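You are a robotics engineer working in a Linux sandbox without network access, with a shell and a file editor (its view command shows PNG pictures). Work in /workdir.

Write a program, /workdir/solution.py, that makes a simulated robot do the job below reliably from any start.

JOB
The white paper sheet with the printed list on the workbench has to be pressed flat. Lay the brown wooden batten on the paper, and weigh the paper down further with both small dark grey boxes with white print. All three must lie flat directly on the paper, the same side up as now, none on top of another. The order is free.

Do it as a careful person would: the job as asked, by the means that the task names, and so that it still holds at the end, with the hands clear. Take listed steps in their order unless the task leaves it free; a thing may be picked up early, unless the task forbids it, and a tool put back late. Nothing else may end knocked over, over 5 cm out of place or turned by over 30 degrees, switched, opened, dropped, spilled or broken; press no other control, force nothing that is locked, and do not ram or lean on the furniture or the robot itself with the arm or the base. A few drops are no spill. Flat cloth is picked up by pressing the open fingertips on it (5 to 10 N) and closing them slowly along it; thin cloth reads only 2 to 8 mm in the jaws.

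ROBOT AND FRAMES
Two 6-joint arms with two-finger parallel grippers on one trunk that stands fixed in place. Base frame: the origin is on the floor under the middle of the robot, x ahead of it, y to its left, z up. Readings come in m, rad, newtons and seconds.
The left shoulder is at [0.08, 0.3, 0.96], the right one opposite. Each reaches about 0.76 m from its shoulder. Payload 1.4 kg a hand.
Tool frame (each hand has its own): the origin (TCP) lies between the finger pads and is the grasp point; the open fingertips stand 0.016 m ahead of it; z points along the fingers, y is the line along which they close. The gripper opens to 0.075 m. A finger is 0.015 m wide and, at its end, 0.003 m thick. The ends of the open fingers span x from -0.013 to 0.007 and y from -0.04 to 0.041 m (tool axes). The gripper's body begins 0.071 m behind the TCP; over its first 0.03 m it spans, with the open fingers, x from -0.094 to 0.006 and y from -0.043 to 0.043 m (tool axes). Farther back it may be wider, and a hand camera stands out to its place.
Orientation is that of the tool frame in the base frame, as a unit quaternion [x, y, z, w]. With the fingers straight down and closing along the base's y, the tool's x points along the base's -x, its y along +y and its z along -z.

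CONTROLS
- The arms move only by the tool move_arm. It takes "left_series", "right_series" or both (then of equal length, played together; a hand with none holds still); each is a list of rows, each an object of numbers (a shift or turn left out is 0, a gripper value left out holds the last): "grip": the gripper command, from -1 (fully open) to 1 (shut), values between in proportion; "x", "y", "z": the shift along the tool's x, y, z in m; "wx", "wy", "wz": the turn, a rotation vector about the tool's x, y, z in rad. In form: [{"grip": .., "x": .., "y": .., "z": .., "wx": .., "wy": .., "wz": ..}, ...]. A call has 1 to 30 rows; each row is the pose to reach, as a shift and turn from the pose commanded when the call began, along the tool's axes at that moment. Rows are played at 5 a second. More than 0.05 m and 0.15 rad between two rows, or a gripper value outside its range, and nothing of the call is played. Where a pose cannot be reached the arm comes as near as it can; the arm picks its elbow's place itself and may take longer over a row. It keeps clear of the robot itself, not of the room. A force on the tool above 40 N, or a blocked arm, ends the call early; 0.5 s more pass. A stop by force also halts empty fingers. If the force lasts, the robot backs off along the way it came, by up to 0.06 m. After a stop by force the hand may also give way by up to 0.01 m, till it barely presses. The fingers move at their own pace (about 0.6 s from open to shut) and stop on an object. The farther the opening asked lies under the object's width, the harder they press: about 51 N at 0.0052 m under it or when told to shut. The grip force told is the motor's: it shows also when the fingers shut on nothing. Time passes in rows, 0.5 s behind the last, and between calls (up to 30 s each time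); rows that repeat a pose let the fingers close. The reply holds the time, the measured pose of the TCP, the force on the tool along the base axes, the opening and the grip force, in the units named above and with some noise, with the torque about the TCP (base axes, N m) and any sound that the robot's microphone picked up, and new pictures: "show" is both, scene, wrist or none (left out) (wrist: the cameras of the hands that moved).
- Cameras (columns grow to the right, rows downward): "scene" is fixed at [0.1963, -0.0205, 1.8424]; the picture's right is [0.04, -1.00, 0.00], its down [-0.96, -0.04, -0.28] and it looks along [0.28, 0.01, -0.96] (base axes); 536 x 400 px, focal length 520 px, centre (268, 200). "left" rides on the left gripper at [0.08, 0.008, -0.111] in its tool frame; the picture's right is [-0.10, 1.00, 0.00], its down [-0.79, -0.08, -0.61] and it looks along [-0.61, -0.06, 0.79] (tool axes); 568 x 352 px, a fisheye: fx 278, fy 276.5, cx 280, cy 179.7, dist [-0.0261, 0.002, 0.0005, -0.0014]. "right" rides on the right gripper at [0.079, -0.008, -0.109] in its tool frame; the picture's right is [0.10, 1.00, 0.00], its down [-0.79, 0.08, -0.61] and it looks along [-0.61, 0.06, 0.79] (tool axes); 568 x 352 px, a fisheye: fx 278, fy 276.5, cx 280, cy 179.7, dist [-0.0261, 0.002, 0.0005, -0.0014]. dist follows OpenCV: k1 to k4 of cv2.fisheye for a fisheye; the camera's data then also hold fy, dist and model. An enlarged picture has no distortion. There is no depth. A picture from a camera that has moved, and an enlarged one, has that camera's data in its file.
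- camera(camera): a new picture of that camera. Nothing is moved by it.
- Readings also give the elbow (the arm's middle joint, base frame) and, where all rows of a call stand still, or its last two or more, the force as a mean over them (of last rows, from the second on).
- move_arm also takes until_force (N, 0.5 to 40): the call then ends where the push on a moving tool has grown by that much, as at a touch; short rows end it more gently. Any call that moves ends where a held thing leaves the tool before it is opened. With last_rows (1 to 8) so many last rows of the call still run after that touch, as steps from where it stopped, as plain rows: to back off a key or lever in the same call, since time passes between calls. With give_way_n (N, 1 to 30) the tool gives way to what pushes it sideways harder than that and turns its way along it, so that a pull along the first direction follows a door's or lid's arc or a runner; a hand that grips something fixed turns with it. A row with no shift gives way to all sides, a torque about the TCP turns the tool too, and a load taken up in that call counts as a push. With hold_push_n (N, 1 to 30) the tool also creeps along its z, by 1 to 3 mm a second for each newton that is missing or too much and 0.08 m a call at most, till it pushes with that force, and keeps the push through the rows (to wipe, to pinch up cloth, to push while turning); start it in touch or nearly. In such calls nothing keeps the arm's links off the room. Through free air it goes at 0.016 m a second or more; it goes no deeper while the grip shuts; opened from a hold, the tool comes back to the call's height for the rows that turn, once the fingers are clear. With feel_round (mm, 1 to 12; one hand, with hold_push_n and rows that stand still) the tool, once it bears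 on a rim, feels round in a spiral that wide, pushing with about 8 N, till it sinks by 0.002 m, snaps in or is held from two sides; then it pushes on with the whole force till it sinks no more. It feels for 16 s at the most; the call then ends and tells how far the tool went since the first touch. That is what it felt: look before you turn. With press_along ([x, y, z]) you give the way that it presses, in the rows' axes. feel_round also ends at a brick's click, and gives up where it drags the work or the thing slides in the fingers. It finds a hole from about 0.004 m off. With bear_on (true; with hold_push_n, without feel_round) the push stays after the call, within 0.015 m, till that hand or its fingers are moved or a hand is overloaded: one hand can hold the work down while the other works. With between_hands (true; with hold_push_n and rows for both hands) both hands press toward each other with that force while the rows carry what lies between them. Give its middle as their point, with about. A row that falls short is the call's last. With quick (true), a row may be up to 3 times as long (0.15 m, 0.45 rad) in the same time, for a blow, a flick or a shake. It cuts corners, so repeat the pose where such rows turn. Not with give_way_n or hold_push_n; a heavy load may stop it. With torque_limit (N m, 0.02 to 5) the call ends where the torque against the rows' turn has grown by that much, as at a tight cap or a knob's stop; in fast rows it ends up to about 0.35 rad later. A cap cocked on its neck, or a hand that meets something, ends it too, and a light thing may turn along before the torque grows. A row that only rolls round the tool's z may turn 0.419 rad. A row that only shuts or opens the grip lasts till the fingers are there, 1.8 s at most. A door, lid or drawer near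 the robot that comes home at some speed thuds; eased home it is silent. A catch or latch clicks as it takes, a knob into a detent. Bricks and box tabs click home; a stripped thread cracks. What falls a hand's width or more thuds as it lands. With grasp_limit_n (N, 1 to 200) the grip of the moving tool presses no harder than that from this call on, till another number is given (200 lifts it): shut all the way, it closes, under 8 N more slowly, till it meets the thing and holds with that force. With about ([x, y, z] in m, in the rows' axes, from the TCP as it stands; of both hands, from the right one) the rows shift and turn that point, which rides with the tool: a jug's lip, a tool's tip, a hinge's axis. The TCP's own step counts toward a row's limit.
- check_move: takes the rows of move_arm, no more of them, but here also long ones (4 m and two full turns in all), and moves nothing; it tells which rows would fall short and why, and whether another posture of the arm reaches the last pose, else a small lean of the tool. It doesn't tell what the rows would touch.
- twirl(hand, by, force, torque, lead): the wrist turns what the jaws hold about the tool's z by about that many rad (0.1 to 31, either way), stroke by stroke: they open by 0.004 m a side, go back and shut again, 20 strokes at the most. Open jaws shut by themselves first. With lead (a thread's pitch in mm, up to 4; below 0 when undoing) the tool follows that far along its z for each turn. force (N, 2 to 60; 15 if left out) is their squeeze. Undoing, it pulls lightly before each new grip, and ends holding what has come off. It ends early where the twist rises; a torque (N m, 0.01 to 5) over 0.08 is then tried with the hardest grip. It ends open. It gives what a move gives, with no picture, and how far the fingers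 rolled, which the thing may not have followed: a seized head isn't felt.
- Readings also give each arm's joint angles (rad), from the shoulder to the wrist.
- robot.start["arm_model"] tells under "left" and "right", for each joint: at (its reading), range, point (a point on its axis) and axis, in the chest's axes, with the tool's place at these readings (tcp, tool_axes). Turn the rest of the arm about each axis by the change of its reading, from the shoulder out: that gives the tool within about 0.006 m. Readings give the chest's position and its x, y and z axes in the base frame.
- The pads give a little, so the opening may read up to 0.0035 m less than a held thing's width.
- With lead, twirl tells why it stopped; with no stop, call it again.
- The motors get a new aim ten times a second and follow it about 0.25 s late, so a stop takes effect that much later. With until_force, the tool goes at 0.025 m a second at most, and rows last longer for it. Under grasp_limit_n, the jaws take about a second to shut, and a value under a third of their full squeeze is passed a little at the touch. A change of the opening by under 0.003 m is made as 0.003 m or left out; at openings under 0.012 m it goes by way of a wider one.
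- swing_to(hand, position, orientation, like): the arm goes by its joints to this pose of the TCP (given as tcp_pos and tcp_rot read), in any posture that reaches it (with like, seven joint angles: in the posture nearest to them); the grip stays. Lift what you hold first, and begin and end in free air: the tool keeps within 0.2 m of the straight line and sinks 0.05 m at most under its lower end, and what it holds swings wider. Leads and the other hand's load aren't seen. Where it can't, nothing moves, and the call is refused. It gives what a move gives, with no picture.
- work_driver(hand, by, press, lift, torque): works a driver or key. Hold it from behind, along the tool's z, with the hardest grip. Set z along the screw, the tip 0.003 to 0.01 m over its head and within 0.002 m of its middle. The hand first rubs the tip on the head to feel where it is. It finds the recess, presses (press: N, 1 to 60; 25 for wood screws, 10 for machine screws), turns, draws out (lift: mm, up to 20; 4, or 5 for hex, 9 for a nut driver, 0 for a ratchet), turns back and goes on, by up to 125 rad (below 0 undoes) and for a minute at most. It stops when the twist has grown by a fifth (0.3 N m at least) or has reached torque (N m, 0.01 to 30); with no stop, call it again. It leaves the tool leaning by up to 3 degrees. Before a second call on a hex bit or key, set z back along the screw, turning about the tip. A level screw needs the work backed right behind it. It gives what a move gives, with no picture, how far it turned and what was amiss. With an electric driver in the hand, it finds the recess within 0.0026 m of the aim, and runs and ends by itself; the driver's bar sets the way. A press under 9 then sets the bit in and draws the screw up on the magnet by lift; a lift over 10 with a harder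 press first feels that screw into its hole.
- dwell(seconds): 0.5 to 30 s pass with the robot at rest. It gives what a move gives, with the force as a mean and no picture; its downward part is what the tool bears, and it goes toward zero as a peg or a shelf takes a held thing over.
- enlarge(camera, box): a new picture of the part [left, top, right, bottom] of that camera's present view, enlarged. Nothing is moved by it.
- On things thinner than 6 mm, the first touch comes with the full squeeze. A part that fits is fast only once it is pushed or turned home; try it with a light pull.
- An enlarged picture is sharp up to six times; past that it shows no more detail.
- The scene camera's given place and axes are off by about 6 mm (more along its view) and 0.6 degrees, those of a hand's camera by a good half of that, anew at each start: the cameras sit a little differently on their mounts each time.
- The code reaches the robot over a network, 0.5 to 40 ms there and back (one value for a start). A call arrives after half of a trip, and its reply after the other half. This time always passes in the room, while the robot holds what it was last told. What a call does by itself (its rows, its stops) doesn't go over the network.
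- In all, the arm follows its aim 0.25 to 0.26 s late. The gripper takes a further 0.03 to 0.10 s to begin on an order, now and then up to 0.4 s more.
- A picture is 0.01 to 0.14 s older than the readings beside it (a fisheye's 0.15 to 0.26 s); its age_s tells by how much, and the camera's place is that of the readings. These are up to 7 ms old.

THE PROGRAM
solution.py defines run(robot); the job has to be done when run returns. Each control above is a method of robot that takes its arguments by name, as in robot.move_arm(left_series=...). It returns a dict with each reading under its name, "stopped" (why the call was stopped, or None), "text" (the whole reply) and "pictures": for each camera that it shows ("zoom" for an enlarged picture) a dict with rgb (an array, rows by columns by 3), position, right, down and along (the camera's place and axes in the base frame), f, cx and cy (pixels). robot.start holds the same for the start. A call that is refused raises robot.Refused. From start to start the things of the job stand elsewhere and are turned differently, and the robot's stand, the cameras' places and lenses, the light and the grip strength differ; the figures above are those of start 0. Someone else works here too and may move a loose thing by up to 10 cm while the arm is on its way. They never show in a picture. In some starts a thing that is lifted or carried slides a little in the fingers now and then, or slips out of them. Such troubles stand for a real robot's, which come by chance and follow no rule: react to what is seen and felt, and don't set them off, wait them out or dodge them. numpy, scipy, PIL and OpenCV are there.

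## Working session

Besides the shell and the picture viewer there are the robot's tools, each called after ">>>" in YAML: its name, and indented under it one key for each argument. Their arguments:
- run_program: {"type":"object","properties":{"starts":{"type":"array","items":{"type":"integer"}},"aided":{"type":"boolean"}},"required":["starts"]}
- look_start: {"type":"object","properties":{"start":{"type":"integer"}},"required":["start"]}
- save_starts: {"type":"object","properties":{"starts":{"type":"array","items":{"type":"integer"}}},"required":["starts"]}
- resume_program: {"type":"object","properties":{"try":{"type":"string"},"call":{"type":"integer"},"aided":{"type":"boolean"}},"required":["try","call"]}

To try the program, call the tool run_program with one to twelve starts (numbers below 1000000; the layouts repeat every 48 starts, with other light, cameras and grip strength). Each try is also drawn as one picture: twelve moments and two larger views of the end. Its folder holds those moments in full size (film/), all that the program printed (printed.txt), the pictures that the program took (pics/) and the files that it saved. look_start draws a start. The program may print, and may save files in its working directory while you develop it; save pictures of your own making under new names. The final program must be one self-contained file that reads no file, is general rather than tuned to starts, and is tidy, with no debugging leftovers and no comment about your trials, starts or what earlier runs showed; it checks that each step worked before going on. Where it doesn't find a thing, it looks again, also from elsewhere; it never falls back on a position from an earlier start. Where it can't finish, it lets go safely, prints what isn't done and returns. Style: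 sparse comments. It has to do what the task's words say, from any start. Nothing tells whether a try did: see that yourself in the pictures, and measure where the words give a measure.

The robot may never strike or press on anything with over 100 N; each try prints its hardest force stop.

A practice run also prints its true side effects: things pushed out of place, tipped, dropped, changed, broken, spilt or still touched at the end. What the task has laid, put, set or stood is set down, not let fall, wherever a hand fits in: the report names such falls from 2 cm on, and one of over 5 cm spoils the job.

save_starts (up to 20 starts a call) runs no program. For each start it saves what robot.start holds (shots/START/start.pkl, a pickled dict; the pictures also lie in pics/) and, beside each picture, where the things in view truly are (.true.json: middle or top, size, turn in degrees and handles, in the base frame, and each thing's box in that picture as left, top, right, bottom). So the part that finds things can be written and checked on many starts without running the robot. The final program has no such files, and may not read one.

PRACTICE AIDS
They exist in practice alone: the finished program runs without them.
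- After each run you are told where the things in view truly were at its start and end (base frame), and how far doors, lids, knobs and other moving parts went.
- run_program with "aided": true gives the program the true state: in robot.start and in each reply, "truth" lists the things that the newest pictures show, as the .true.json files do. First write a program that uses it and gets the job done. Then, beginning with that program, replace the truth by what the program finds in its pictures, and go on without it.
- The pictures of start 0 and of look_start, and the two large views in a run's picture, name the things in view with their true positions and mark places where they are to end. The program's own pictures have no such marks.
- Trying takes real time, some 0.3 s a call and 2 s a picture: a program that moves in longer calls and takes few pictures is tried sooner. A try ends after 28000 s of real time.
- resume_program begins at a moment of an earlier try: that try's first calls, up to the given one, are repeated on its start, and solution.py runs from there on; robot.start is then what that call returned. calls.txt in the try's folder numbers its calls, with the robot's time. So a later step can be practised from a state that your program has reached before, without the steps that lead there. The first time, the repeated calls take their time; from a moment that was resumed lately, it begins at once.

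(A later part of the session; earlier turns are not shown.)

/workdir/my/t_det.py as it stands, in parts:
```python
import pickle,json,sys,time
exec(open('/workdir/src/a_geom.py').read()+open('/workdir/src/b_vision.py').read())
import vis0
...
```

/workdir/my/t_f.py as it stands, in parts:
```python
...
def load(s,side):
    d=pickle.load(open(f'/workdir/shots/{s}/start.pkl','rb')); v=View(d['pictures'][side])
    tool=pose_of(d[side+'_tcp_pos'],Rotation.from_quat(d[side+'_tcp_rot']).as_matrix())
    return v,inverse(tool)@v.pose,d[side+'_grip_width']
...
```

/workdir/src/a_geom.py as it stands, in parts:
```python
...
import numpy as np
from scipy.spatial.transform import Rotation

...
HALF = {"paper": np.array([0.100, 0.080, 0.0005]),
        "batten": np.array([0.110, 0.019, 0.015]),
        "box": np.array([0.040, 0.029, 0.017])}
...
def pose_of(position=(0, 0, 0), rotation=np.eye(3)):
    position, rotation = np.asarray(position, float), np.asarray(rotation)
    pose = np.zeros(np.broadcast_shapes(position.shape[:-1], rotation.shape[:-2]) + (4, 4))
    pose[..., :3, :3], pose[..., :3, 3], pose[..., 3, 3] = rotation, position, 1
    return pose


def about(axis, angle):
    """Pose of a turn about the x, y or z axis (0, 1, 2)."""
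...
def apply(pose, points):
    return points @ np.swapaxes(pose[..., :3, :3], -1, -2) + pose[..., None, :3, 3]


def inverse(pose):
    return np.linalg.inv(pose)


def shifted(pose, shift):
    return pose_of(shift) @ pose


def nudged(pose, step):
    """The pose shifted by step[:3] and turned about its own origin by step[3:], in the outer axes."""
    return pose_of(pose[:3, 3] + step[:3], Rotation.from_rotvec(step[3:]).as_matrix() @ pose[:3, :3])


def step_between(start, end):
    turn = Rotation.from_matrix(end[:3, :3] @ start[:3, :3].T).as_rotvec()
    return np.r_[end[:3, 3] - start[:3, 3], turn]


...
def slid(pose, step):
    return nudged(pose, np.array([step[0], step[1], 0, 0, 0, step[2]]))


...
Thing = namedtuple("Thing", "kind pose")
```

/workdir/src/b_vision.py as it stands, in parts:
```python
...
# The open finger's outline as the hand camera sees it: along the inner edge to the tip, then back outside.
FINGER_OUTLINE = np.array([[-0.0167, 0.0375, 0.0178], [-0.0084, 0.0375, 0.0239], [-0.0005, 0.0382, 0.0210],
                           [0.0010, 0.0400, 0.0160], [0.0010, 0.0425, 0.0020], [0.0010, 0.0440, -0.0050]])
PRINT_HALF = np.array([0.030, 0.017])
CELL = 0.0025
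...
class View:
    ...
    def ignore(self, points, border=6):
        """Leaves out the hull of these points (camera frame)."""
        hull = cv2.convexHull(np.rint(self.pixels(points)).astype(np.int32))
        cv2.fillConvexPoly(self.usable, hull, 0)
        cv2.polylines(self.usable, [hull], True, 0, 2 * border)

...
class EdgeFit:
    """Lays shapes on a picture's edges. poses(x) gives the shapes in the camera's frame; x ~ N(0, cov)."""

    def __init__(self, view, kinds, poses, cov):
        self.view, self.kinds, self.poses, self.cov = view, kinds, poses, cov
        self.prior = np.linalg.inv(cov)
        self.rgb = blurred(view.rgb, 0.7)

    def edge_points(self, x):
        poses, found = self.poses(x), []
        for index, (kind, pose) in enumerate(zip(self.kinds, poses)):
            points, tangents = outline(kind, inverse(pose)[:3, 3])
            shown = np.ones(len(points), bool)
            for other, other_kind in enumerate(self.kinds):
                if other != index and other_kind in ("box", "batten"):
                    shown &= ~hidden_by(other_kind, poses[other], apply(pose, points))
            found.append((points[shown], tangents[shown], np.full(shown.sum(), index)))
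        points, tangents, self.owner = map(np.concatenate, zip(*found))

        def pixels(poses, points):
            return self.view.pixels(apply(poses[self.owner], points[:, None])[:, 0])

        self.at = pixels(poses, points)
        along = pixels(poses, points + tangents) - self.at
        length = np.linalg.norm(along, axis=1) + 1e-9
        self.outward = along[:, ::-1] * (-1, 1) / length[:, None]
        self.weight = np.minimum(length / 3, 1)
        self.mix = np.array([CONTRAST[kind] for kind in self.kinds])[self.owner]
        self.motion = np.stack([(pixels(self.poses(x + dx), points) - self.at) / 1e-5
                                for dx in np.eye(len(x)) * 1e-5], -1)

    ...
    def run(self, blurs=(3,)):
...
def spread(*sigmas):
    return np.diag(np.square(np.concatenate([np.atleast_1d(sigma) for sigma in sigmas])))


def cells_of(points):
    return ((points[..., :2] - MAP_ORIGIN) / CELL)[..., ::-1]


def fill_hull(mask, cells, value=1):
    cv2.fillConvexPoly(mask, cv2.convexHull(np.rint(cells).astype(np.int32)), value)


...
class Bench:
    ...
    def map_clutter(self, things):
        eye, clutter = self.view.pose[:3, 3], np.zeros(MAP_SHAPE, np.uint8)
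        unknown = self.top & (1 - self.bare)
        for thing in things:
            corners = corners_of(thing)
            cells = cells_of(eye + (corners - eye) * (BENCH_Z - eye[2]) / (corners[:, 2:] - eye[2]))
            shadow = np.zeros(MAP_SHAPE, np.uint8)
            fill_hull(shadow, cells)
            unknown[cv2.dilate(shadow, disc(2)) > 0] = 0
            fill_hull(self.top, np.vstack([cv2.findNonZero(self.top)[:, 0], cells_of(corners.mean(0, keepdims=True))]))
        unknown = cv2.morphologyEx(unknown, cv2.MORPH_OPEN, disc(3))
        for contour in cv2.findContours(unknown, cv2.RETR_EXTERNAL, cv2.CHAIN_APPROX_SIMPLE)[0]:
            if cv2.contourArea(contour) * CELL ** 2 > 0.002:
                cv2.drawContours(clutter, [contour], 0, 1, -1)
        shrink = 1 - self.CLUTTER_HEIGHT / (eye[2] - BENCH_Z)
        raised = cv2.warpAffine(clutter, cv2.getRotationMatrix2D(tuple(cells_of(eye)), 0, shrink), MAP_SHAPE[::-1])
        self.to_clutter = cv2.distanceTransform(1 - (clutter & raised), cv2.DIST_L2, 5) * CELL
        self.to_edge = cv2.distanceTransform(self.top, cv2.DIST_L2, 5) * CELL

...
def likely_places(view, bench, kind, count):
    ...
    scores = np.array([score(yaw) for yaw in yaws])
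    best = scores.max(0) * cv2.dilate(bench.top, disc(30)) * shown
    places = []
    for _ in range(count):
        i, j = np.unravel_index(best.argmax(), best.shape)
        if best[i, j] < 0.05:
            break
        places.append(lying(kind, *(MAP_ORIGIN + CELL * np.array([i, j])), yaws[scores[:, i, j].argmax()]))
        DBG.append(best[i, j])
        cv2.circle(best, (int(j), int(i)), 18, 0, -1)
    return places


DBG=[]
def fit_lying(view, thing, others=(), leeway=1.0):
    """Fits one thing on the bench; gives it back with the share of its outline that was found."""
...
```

View /workdir/my/t.png

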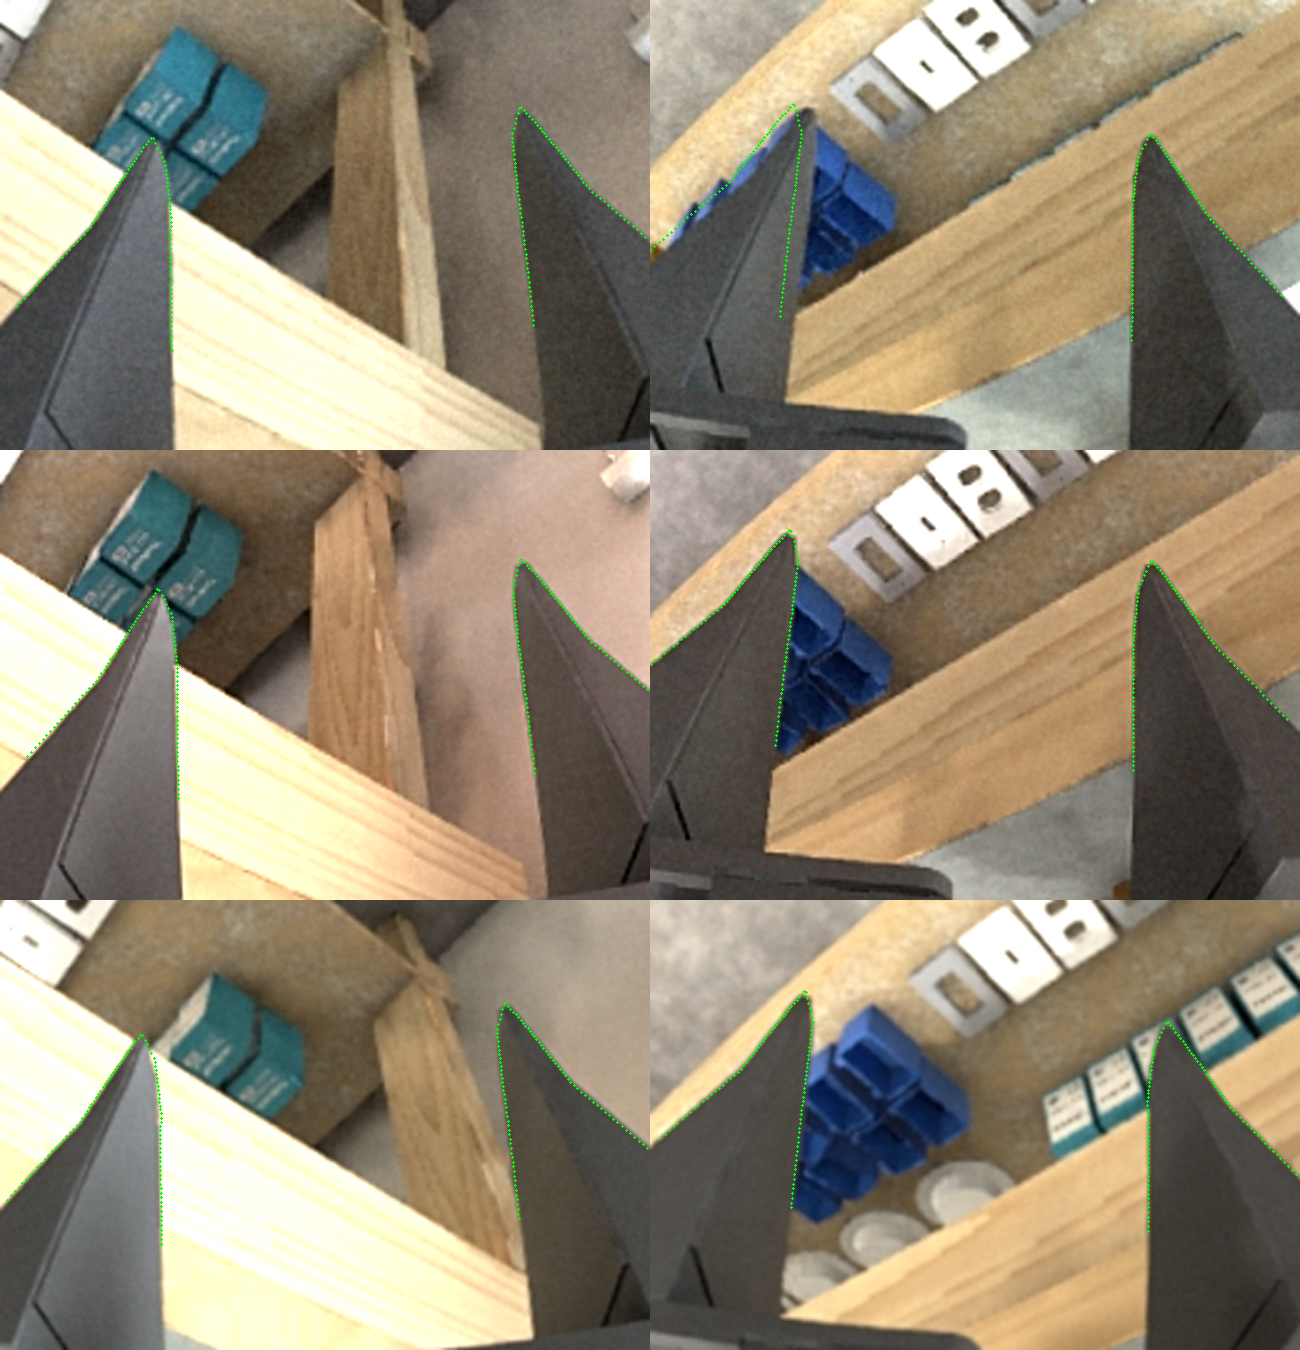

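```bash
cd /workdir/my; python3 - <<'E'
import numpy as np,pickle
O=np.array([[-0.0247,  0.0366, -0.0173],[-0.0092,  0.0372,  0.0084],[ 0.0041,  0.0353,  0.0088],[ 0.0105,  0.0368,  0.0095],[ 0.0103,  0.0387,  0.0019],[ 0.0108,  0.0423, -0.0192],[ 0.0108,  0.0504, -0.038 ]])
C=np.array([.0798,0,-.11]); print((C+(O-C)*1.054).round(4).tolist())
D=[pickle.load(open(f'../shots/{s}/start.pkl','rb')) for s in range(60)]
print(D[0].keys()); print(np.ptp([d['chest position'] for d in D],axis=0))
L=pickle.load(open('../runs/008_start0/log.pkl','rb')); print(L[3][2]['text'])
E
sed -n 60,100p vis0.py; cat ../runs/008_start0/printed.txt | tail -20; cat ../solution.py | head -60
```

```text
[[-0.0303, 0.0386, -0.0123], [-0.014, 0.0392, 0.0148], [0.0, 0.0372, 0.0152], [0.0068, 0.0388, 0.016], [0.0065, 0.0408, 0.0079], [0.0071, 0.0446, -0.0143], [0.0071, 0.0531, -0.0341]]
dict_keys(['stopped', 'text', 'time_s', 'left_tcp_pos', 'left_tcp_rot', 'left_contact_force', 'left_ft_torque', 'left_grip_width', 'left_grip_force', 'left_joint angles', 'left_elbow', 'right_tcp_pos', 'right_tcp_rot', 'right_contact_force', 'right_ft_torque', 'right_grip_width', 'right_grip_force', 'right_joint angles', 'right_elbow', 'chest position', 'chest axes', 'pictures', 'arm_model'])
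[0.0003 0.0004 0.0004]
time_s: 9.8
left_tcp_pos: [0.3978, 0.2992, 0.8861]
left_tcp_rot: [0.005, 1.0, 0.003, 0.002]
left_contact_force: [0.0, -0.1, 0.5]
left_mean force: [-0.29, -0.03, 0.14]
left_ft_torque: [-0.01, 0.03, -0.01]
left_grip_width: 0.0749
left_grip_force: 0.0
left_joint angles: [0.005, 0.466, 0.0, 1.625, 1.047, 1.576, -0.005]
left_elbow: [0.198, 0.2989, 1.1958]
right_tcp_pos: [0.5003, 0.0566, 1.1559]
right_tcp_rot: [-0.244, 0.593, 0.292, 0.709]
right_contact_force: [-1.4, -0.1, 1.5]
right_mean force: [-0.19, -0.42, 1.73]
right_ft_torque: [-0.03, 0.04, -0.01]
right_grip_width: 0.0749
right_grip_force: 0.0
right_joint angles: [0.639, 0.223, 0.0, 1.831, -0.665, 1.431, 0.026]
right_elbow: [0.1228, -0.2529, 1.217]
right joints allow a turn about the tool's z of: [1.92, -1.92]
chest position: [-0.0001, 0.0001, 0.96]
chest axes: [[1.0, 0.0, 0.0], [0.0, 1.0, 0.0], [0.0, 0.0, 1.0]]
        n=np.stack([t[:,1],-t[:,0]],1)*-1
        J=[]
        for k in range(6):
            d=np.zeros(6); d[k]=1e-5; p,R=cam(x+d); J.append((v.px((P-p)@R)-u)/1e-5)
        return u,n,np.stack(J,-1),K,np.minimum(1,ln*40/3)
    def free(u):
        i=np.rint(u).astype(int); ok=(i[...,0]>=0)&(i[...,0]<mask.shape[1])&(i[...,1]>=0)&(i[...,1]<mask.shape[0])
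        return ok&(mask[i[...,1].clip(0,mask.shape[0]-1),i[...,0].clip(0,mask.shape[1]-1)]==0)
    S=np.repeat(sig,3); rng=np.random.default_rng(0)
    for blur,sc,N in((6,1,6000),(3,.3,3000)):
        u,n,J,K,w=setup(x); D=rng.normal(size=(N,6))*S*sc; D[0]=0; U=u+np.einsum('pik,nk->npi',J,D); score=np.zeros(N)
        for k in set(K):
            m=cv2.GaussianBlur(v.maps[k],(0,0),blur*.6); s_=K==k; Uk=U[:,s_]
            g=cv2.remap(m,(Uk-n[s_]*blur).astype(np.float32),None,1)-cv2.remap(m,(Uk+n[s_]*blur).astype(np.float32),None,1)
            score+=(np.tanh(g/.5)*free(Uk)*w[s_]).sum(1)
        x=x+D[np.argmax(score-.5*(((x+D)/S)**2).sum(1))]
    for rad in(10,7,5,4,3,3):
        u,n,J,K,w=setup(x); off=np.arange(-rad-1,rad+1.1,.5); U=(u[:,None]+n[:,None]*off[:,None]).astype(np.float32); prof=np.zeros(U.shape[:2])
        for k in set(K): prof[K==k]=cv2.remap(np.exp(v.maps[k]*(-1 if k=='box' else 1)*.5),U[K==k],None,1)*(-1 if k=='box' else 1)
        g=(prof[:,:-4]-prof[:,4:])/(np.abs(prof).mean(1,keepdims=True)+1e-6)*2; o=off[2:-2]; i=(g*np.exp(-.5*(o/rad)**2)).argmax(1); ar=np.arange(len(i)); ii=i.clip(1,len(o)-2)
        a,b,c=g[ar,ii-1],g[ar,ii],g[ar,ii+1]; r=o[ii]+.25*np.clip((a-c)/(a-2*b+c-1e-9),-2,2)
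        ok=free(u)&(i==ii)&(b>.08); A=np.einsum('pi,pik->pk',n,J); d=np.zeros(6)
        for it in range(6):
            e=r-A@d; W=ok*w/(1+(e/max(.7,rad*.25))**2)**2/4
            H=A.T@(A*W[:,None])+np.diag(S**-2.); d=np.linalg.solve(H,A.T@(W*r)-x/S**2)
        x=x+d
    v.pos,v.R=cam(x); e=r-A@d; inl=ok&(abs(e)<1.2)
    if draw is not None:
        for p,g_,f in zip(u+n*(A@d)[:,None],inl,free(u)):
            if f: cv2.circle(draw,tuple(np.rint(p*16).astype(int)),12,(0,255,0) if g_ else (0,0,255),-1,16,4)
    return x,inl.sum(),free(u).sum(),np.sqrt(np.diag(np.linalg.inv(H)))
if __name__=='__main__':
    import sys
    LOG=pickle.load(open(sys.argv[1],'rb')); things=truth_things(LOG[0][2]['truth']); ims=[]
    np.set_printoptions(suppress=True,linewidth=200)
    for tag,side,r in LOG:
        if tag!='look': continue
        v=View(r['pictures'][side]); im=np.ascontiguousarray(v.rgb[...,::-1])
        x,a,b,sd=localise(v,things,np.array(r[side+'_tcp_pos']),draw=im); ims.append(im)
        print(side[0],np.round(r[side+'_joint angles'],2),np.round(x[:3]*1000,1),np.round(np.degrees(x[3:]),1),a,b,np.round(sd[:3]*1000,1),np.round(np.degrees(sd[3:]),1))
    ims=ims[2:8]+ims[11:17]
import numpy as np, pickle, sys
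sys.path.insert(0,'/workdir/my')
from kin0 import *
np.set_printoptions(suppress=True,linewidth=200)
LOG=[]
def toolR(yaw,t,roll=0):
    h=np.array([np.cos(yaw),np.sin(yaw),0]); up=np.array([0,0,1.])
    z=h*np.sin(t)-up*np.cos(t); x=-h*np.cos(t)-up*np.sin(t)
    return np.stack([x,np.cross(z,x),z],-1)@Rot.from_rotvec([0,0,roll]).as_matrix()
def fk(side,q):
    s=1 if side=='left' else -1
    Ry=lambda a:Rot.from_rotvec([0,a,0]).as_matrix(); Rz=lambda a:Rot.from_rotvec([0,0,a]).as_matrix(); Rx=lambda a:Rot.from_rotvec([a,0,0]).as_matrix()
    B=Rz(-s*q[0]); ez=np.array([0,0,1.]); pit=q[1]+q[2]+q[3]
    W=np.array([.06,.3*s,.96])+B@([.02,0,0]+L1*Ry(q[1])@ez+L2*Ry(q[1]+q[2]-OFF)@ez+L3*Ry(pit)@ez)
    R=B@Ry(pit)@Rx(-s*(q[4]-np.pi/2))@Rz(-s*q[5])
    return W+R@[TX,0,L4],R
def reach(side,p,R,m=.005,jm=.03):
    q,mm=ik(side,np.asarray(p),R); return mm>m and (q>LO+jm).all() and (q<HI-jm).all()
class Arm:
    def __init__(s,robot,side): s.r=robot; s.side=side; s.last=robot.start; s.cp,s.cR=s.pose()
    def pose(s): return np.array(s.last[s.side+'_tcp_pos']),Rot.from_quat(s.last[s.side+'_tcp_rot']).as_matrix()
    def q(s): return np.delete(s.last[s.side+'_joint angles'],2)
    def swing(s,p,R):
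        s.last=s.r.swing_to(hand=s.side,position=list(map(float,p)),orientation=Rot.from_matrix(R).as_quat().tolist()); s.cp,s.cR=np.array(p),R; s.show('swing')
    def show(s,tag):
        p1,R1=s.pose(); r=s.last; qc=ik(s.side,s.cp,s.cR)[0]
        print(file=open('dbg.txt','a'),*(tag,'t',r['time_s'],'err',np.round((p1-s.cp)*1000,1),'dq',np.round(np.degrees(s.q()-qc),1),'F',r[s.side+'_contact_force'],r[s.side+'_grip_width'],r['stopped']))
    def play(s,poses,tag='',grip=None,**k):
        rows=[dict(zip(('x','y','z','wx','wy','wz'),map(float,np.r_[s.cR.T@(p-s.cp),Rot.from_matrix(s.cR.T@R).as_rotvec()]))) for p,R in poses]
        if grip is not None:
            for r in rows: r['grip']=grip
        s.last=s.r.move_arm(**{s.side+'_series':rows},**k); s.cp,s.cR=poses[-1]; LOG.append((tag,s.side,dict(s.last,cmd=(s.cp,s.cR)))); s.show(tag)
        if s.last['stopped'] or 'out of reach' in s.last['text']: say('  SHORT',[l for l in s.last['text'].split('\n') if 'reach' in l or 'stopped' in l]); s.cp,s.cR=s.pose()
        return s.last
    def joint(s,p,R,tag='',**k):
        q0=ik(s.side,s.cp,s.cR)[0]; q1=ik(s.side,p,R)[0]; n=int(min(27,max(2,np.abs(q1-q0).max()/.07,np.linalg.norm(p-s.cp)/.025)))
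        return s.play([fk(s.side,q0+(q1-q0)*(i+1)/n) for i in range(n)]+[(p,R)]*2,tag,**k)
    def line(s,p,R=None,tag='',step=.01,hold=1,**k):
        R=s.cR if R is None else R; w=Rot.from_matrix(s.cR.T@R).as_rotvec(); n=int(min(28,max(1,np.ceil(np.linalg.norm(p-s.cp)/step),np.ceil(np.linalg.norm(w)/.08))))
        return s.play([(s.cp+(p-s.cp)*(i+1)/n,s.cR@Rot.from_rotvec(w*(i+1)/n).as_matrix()) for i in range(n)]+[(p,R)]*hold,tag,**k)
def dump(): pickle.dump(LOG,open('log.pkl','wb'))
import vis0
def say(*a): print(*a,file=open('dbg.txt','a'))
def tr(r): return vis0.truth_things(r['truth'])
def brief(r): return [(t['name'][-3:],t['centre'],t.get('yaw'),t.get('tilt')) for t in r['truth'] if t['name'][-3:] in('box','ten')]
def locate(a,things):
    a.line(a.cp,tag='look',show='wrist'); r=a.last
    v=vis0.View(r['pictures'][a.side]); x,n,m,sd=vis0.localise(v,things,a.pose()[0]); say('  loc',np.round(x[:3]*1000,1),np.round(np.degrees(x[3:]),1),n,m,np.round(sd[:3]*1000,1)); return x
def corr(x,p,R): return p-x[:3],vis0.rv(-x[3:])@R
def zoom_at(robot,c,half):
    v=vis0.View(robot.start['pictures']['scene']); u=v.project(c); k=v.f[0]*half/((c-v.pos)@v.R[:,2])
    return robot.enlarge(camera='scene',box=[int(u[0]-k*1.34),int(u[1]-k),int(u[0]+k*1.34),int(u[1]+k)])
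def run(robot):
    LOG.append(('start','',robot.start)); things=tr(robot.start)
    side='right'; a=Arm(robot,side); p,R=a.pose(); s=-1
    a.line(p+[0,0,.1],tag='up',step=.03); home=(np.array([.33,.3*s,1.02]),toolR(0,.15)); a.swing(*home)
    cam=robot.start['pictures']['scene']['position']
    for roll in(0,np.pi/2):
        p=np.array([.5,.06,1.15]); R=toolR(np.radians(45),np.radians(100),roll)
        a.joint(p,R,'pose'); a.line(a.cp,tag='look'); z=zoom_at(robot,p-R[:,2]*.1,.15); LOG.append(('zoom',side,dict(a.last,pictures=z['pictures'])))
```

```bash
cd /workdir; python3 - <<'E'
s=open('src/b_vision.py').read()
a=s.index('FINGER_OUTLINE = '); b=s.index('PRINT_HALF')
s=s[:a]+'''FINGER_OUTLINE = np.array([[-0.0303, 0.0386, -0.0123], [-0.0140, 0.0392, 0.0148], [0.0000, 0.0372, 0.0152],
                           [0.0068, 0.0388, 0.0160], [0.0065, 0.0408, 0.0079], [0.0071, 0.0446, -0.0143],
                           [0.0071, 0.0531, -0.0341]])
'''+s[b:]
a=s.index('DBG=[]')
s=s[:a]+'''def fit_lying(view, thing, others=()):
    """Fits one thing on the bench; gives it back with the share of its outline that was found."""
    to_camera = inverse(view.pose)

    def poses(x):
        seen = to_camera @ np.array([slid(thing.pose, x), *(other.pose for other in others)])
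        seen[:, :3, 3] *= 1 + x[3]
        return seen

    leeway = spread(0.002, 0.002, 0.04, 0.012) if thing.kind == "box" else spread(0.004, 0.004, 0.04, 0.012)
    fit = EdgeFit(view, [thing.kind], poses, leeway, [other.kind for other in others]).run((3,))
    return Thing(thing.kind, slid(thing.pose, fit.x)), fit.matched[0] / (fit.seen[0] + 5)
'''
s=s.replace('        DBG.append(best[i, j])\n','        log_line("   likely", kind, best[i, j]) #D\n')
s=s.replace('''    """Lays shapes on a picture's edges. poses(x) gives the shapes in the camera's frame; x ~ N(0, cov)."""

    def __init__(self, view, kinds, poses, cov):
        self.view, self.kinds, self.poses, self.cov = view, kinds, poses, cov
''','''    """Lays shapes on a picture's edges.

    poses(x) gives the shapes, and after them the things that only hide them, in the camera's frame; x ~ N(0, cov).
    """

    def __init__(self, view, kinds, poses, cov, hiding=()):
        self.view, self.kinds, self.poses, self.cov, self.hiding = view, kinds, poses, cov, hiding
''')
s=s.replace("for other, other_kind in enumerate(self.kinds):","for other, other_kind in enumerate([*self.kinds, *self.hiding]):")
s=s.replace('''            fill_hull(self.top, np.vstack([cv2.findNonZero(self.top)[:, 0], cells_of(corners.mean(0, keepdims=True))]))
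''','''            core = thing.pose[:3, 3] + (corners - thing.pose[:3, 3]) * (0.9 if thing.kind == "paper" else 0.2)
            fill_hull(self.top, np.vstack([cv2.findNonZero(self.top)[:, 0], cells_of(core)]))
''')
open('src/b_vision.py','w').write(s)
E
cat > src/c_arm.py <<'E'


# ---------------------------------------------------------------- arms

UPPER_ARM, FOREARM, WRIST, ELBOW_OFFSET = 0.264, 0.2523, 0.074, 0.2402
WRIST_TO_TCP = np.array([0.0435, 0.0, 0.1666])
JOINT_LOW = np.array([-2.583, -1.5359, 0.035, -1.5359, 0.035, -2.0595])
JOINT_HIGH = np.array([3.019, 2.0595, 3.054, 1.5359, 3.1067, 2.0595])
JOINT_FRICTION = np.radians([0.17, 0.6, 0.3, 0.3, 0.3, 0.3])
JOINT_STIFFNESS = np.array([80.0, 80.0, 80.0, 25.0, 10.0, 10.0])
OPEN = 0.075
SQUEEZE = 28
# How far the true hand may be from the read one: joint zeros, the arm's base, and a rest that changes with posture.
ARM_ERROR = spread([0.025] * 6, 0.010, 0.010, 0.004, 0.003, 0.003, 0.01, [0.002] * 3, [0.012] * 3)


class Retry(Exception):
    """A step didn't go as planned; the bench has to be looked at anew."""


def hand_axes(heading, tilt, roll=0.0):
    """Fingers down, swung by tilt toward the heading."""
    return about(2, heading) @ about(1, np.pi - np.asarray(tilt)) @ about(2, roll)


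def finger_points(opening):
    """Points on both fingers (first axis), in the tool frame; the first four of each are at its tip."""
    points = []
    for z, back, thickness in ((0.016, -0.010, 0.003), (0.0, -0.021, 0.005), (-0.02, -0.036, 0.009),
                               (-0.036, -0.055, 0.016), (-0.055, -0.094, 0.028)):
        points += [(x, opening / 2 + y, z) for x in (0.006, back) for y in (0, thickness)]
        points += [((0.006 + back) / 2, opening / 2 + thickness, z)] * (z < 0)
    return np.array([points, np.multiply(points, (1, -1, 1))])


RAIL = np.array(list(itertools.product((0.006, -0.04, -0.094), (-0.06, -0.02, 0.02, 0.06), (-0.075,))))
HAND_BODY = np.vstack([RAIL, list(itertools.product((0.078, 0.1), (-0.019, 0.019), (-0.111, -0.133))),
                       list(itertools.product((0.0, -0.09), (-0.035, 0.035), (-0.15, -0.21))), [(0.045, 0, -0.11)]])


class Arm:
    def __init__(self, robot, side):
        self.robot, self.side, self.sign = robot, side, 1 if side == "left" else -1
        self.base = np.array([0.06, 0.3 * self.sign, 0.96])
        self.reply = robot.start
        self.aim, self.aim_known = self.read_pose(), False
        self.trim, self.moving = np.zeros(6), np.zeros(6)
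        self.error, self.error_cov = np.zeros(len(ARM_ERROR)), ARM_ERROR.copy()
        self.last_seen = self.read_pose()
        self.finger_pictures = [robot.start["pictures"][side]]
        self.mount = self.given_mount = inverse(self.aim) @ View(self.finger_pictures[0]).pose

    def forward(self, q):
        q = np.moveaxis(q, -1, 0)
        pose = pose_of(self.base) @ about(2, -self.sign * q[0]) @ pose_of((0.02, 0, 0))
        for angle, length in ((q[1], UPPER_ARM), (q[2] - ELBOW_OFFSET, FOREARM), (q[3] + ELBOW_OFFSET, WRIST)):
            pose = pose @ about(1, angle) @ pose_of((0, 0, length))
        return pose @ about(0, self.sign * (np.pi / 2 - q[4])) @ about(2, -self.sign * q[5]) @ pose_of(WRIST_TO_TCP)

    def backward(self, pose):
        """Joint angles for a pose, and how far the arm is from full stretch."""
        x, z = pose[..., :3, 0], pose[..., :3, 2]
        wrist = pose[..., :3, 3] - pose[..., :3, :3] @ WRIST_TO_TCP - self.base
        yaw = np.arctan2(wrist[..., 1], wrist[..., 0])
        cos, sin = np.cos(yaw), np.sin(yaw)
        swing = np.arcsin(np.clip(z[..., 1] * cos - z[..., 0] * sin, -1, 1))
        pitch = np.arctan2(z[..., 0] * cos + z[..., 1] * sin, z[..., 2]) % (2 * np.pi)
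        out = np.hypot(wrist[..., 0], wrist[..., 1]) - 0.02 - WRIST * np.sin(pitch)
        up = wrist[..., 2] - WRIST * np.cos(pitch)
        span = np.hypot(out, up)
        bend = np.arccos(np.clip((span ** 2 - UPPER_ARM ** 2 - FOREARM ** 2) / (2 * UPPER_ARM * FOREARM), -1, 1))
        shoulder = np.arctan2(out, up) - np.arctan2(FOREARM * np.sin(bend), UPPER_ARM + FOREARM * np.cos(bend))
        unrolled = np.stack([cos * np.cos(pitch), sin * np.cos(pitch), -np.sin(pitch)], -1)
        roll = np.arctan2((x * np.cross(z, unrolled)).sum(-1), (x * unrolled).sum(-1))
        elbow = bend + ELBOW_OFFSET
        return np.stack([-self.sign * yaw, shoulder, elbow, pitch - shoulder - elbow,
                         np.pi / 2 + self.sign * swing, -self.sign * roll], -1), UPPER_ARM + FOREARM - span

    def read_pose(self):
        return pose_of(self.reply[f"{self.side}_tcp_pos"],
                       Rotation.from_quat(self.reply[f"{self.side}_tcp_rot"]).as_matrix())

    def joints(self):
        return self.backward(self.read_pose())[0]

    def opening(self):
        return self.reply[f"{self.side}_grip_width"]

    def pose_with(self, error, q):
        return nudged(np.eye(4), error[6:12]) @ self.forward(q + error[:6]) @ nudged(np.eye(4), error[12:18])

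    def pose(self):
        """Where the hand truly is, as far as its camera has told."""
        return self.pose_with(self.error, self.joints())

    def solve(self, poses):
        base, tool = (inverse(nudged(np.eye(4), self.error[k:k + 6])) for k in (6, 12))
        q, stretch = self.backward(base @ poses @ tool)
        return q - self.error[:6], stretch

    def slack(self, poses):
        """How far within reach the poses are (m); negative where they are not."""
        q, stretch = self.solve(poses)
        limits = np.minimum(q - JOINT_LOW, JOINT_HIGH - q).min(-1)
        return np.minimum(stretch - 0.005, np.where(stretch > 0, (limits - 0.05) * 0.2, 1))

    def drawn_in(self, poses):
        """The poses, moved toward the shoulder as far as it takes to reach them."""
        for _ in range(3):
            inward = (self.base - poses[..., :3, 3] + poses[..., :3, :3] @ WRIST_TO_TCP) * (1, 1, 0)
            lacking = np.maximum(0.0052 - self.solve(poses)[1], 0)
            poses = shifted(poses, inward * (lacking / np.linalg.norm(inward, axis=-1))[..., None])
        return poses

    def yield_to(self, q, force):
        """How far the soft joints give when the fingertips push with this force."""
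        tips = self.forward(q[:, None] + np.vstack([np.zeros(6), 1e-5 * np.eye(6)])) @ (0, 0, 0.016, 1)
        return np.einsum("njk,nk->nj", (tips[:, 1:, :3] - tips[:, :1, :3]) / 1e-5, force) / JOINT_STIFFNESS

    def send(self, aims, grip=None, **options):
        for first in range(0, len(aims), 30):
            rows = []
            for step in inverse(self.aim) @ aims[first:first + 30]:
                rows.append(dict(zip(("x", "y", "z", "wx", "wy", "wz"), step_between(np.eye(4), step).tolist())))
                if grip is not None:
                    rows[-1]["grip"] = float(np.clip(1 - 2 * grip / OPEN, -1, 1))
            self.reply = self.robot.move_arm(**{f"{self.side}_series": rows}, **options)
            self.aim = aims[first:first + 30][-1]
            if self.reply["stopped"] or "out of reach" in self.reply["text"]:
                log_line(self.reply["text"]) #D
                self.aim, self.aim_known, self.trim = self.read_pose(), False, np.zeros(6)
                raise Retry(self.reply["stopped"] or "a pose was out of reach")

    def follow(self, poses, pace=0.025, grip=None, force=None, touching=False):
        """Goes through the poses, pace (m) a row, leading each joint by its friction and by the force asked for."""
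        poses = self.drawn_in(np.reshape(poses, (-1, 4, 4)))
        corners = np.vstack([self.joints(), self.solve(poses)[0].clip(JOINT_LOW + 0.03, JOINT_HIGH - 0.03)])
        moves = np.linalg.norm(np.diff(self.forward(corners)[:, :3, 3], axis=0), axis=1)
        times = np.cumsum(np.r_[0, np.maximum(moves / pace, np.abs(np.diff(corners, axis=0)).sum(1) / 0.12) + 1e-6])
        ticks = np.linspace(0, times[-1], int(times[-1]) + 2)
        q = np.column_stack([np.interp(ticks, times, column) for column in corners.T])
        lead, start = [], q[0]
        for row in q[1:]:
            began = np.abs(row - start) > 0.001
            self.moving, start = np.where(began, np.sign(row - start), self.moving), np.where(began, row, start)
            lead.append(self.moving * JOINT_FRICTION + self.trim)
        aims = q[1:] + lead
        if force is not None:
            force = np.vstack([force[:1], force])
            aims += self.yield_to(q[1:], np.column_stack([np.interp(ticks[1:], times, part) for part in force.T]))
        aims[:, 2] = np.maximum(aims[:, 2], ELBOW_OFFSET + 0.22)
        self.send(self.forward(np.vstack([aims, aims[-1]])), grip)
        if not touching:
            self.trim = np.clip(self.trim + 0.5 * (q[-1] - self.joints()), -0.03, 0.03)
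        log_move(self, poses[-1], q[-1]) #D

    def settle(self, pose, tolerance=0.002):
        for _ in range(3):
            if np.linalg.norm((self.drawn_in(pose) - self.pose())[:3, 3]) > tolerance:
                self.follow(pose, 0.006)

    def set_grip(self, opening):
        self.send(np.array([self.aim] * 5), opening, grasp_limit_n=SQUEEZE)

    def park(self, aside=0.0):
        pose = pose_of((0.30 - aside / 2, self.sign * (0.33 + aside), 1.0)) @ hand_axes(0, 0.3)
        self.follow(pose, 0.03, OPEN)
        if not self.aim_known:
            self.reply = self.robot.swing_to(hand=self.side, position=pose[:3, 3].tolist(),
                                             orientation=Rotation.from_matrix(pose[:3, :3]).as_quat().tolist())
            self.aim, self.aim_known, self.trim = pose, True, np.zeros(6)

    def view(self):
        self.send(self.aim[None], show="wrist")
        picture = self.reply["pictures"][self.side]
        if self.opening() > OPEN - 0.001 and len(self.finger_pictures) < 4:
            self.finger_pictures.append(picture)
            self.find_mount()
        view = View(picture, self.pose() @ self.mount)
        for part in (*finger_points(self.opening()), RAIL + (0, 0, 0.012)):
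            view.ignore(apply(inverse(self.mount), part))
        view.usable[300:, 100:470] = 0
        return view

    def find_mount(self):
        """Finds how the camera sits from the fingers, which stay sharp when its pictures are averaged."""
        mean = np.exp(np.mean([np.log(picture["rgb"] + 10.0) for picture in self.finger_pictures], axis=0)) - 10
        fit = EdgeFit(View(dict(self.finger_pictures[0], rgb=mean)), ["fingers"],
                      lambda x: inverse(nudged(self.given_mount, x))[None],
                      spread([0.003] * 3, [0.003] * 3)).run((4, 2))
        log_line("   mount", self.side, fit.x * 1000, fit.matched / fit.seen) #D
        if fit.matched[0] > 0.6 * fit.seen[0]:
            self.mount = nudged(self.given_mount, fit.x)

    def locate(self, view, things, held=()):
        """Fits the hand's error and the lying things to a picture, and returns the fit and the things."""
        q, count = self.joints(), len(self.error)
        travel = step_between(self.last_seen, self.read_pose()) * np.repeat((1, 0.2), 3)
        keep = np.r_[np.ones(12), np.full(6, 0.9 * np.exp(-np.linalg.norm(travel) / 0.15))]
        error, cov = self.error * keep, self.error_cov * np.outer(keep, keep) + ARM_ERROR * (1.01 - keep ** 2)

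        def moved(x):
            return [Thing(thing.kind, slid(thing.pose, step)) for thing, step in zip(things, x[count:].reshape(-1, 3))]

        def poses(x):
            to_camera = inverse(self.pose_with(error + x[:count], q) @ self.mount)
            return np.array([to_camera @ thing.pose for thing in moved(x)] +
                            [inverse(self.mount) @ thing.pose for thing in held])

        leeway = [spread(0.002, 0.002, 0.001 / HALF[thing.kind][0]) for thing in things]
        fit = EdgeFit(view, [thing.kind for thing in things], poses, block_diag(cov, *leeway),
                      [thing.kind for thing in held]).run((7, 4, 2))
        good = fit.matched.sum() > 0.45 * fit.seen.sum() + 8
        if good:
            self.error, self.error_cov, self.last_seen = error + fit.x[:count], fit.cov[:count, :count], self.read_pose()
        log_fit(self, view, things, held, poses(fit.x), fit, good) #D
        return good, fit, moved(fit.x)

    def find_in_hand(self, view, held):
        """The held thing (its pose in the tool frame) as the picture shows it, or None."""
        fit = EdgeFit(view, [held.kind], lambda x: (inverse(self.mount) @ nudged(held.pose, x))[None],
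                      spread(0.005, 0.001, 0.005, 0.015, 0.08, 0.015)).run((7, 4, 2))
        log_line("   in hand", fit.x[:3] * 1000, np.degrees(fit.x[3:]), fit.matched, fit.seen) #D
        return Thing(held.kind, nudged(held.pose, fit.x)) if fit.matched[0] > 0.4 * fit.seen[0] + 5 else None
E
sed -i 's/^from scipy.spatial.transform import Rotation/from scipy.linalg import block_diag\nfrom scipy.spatial.transform import Rotation/' src/a_geom.py
```

```text
(no output)
```

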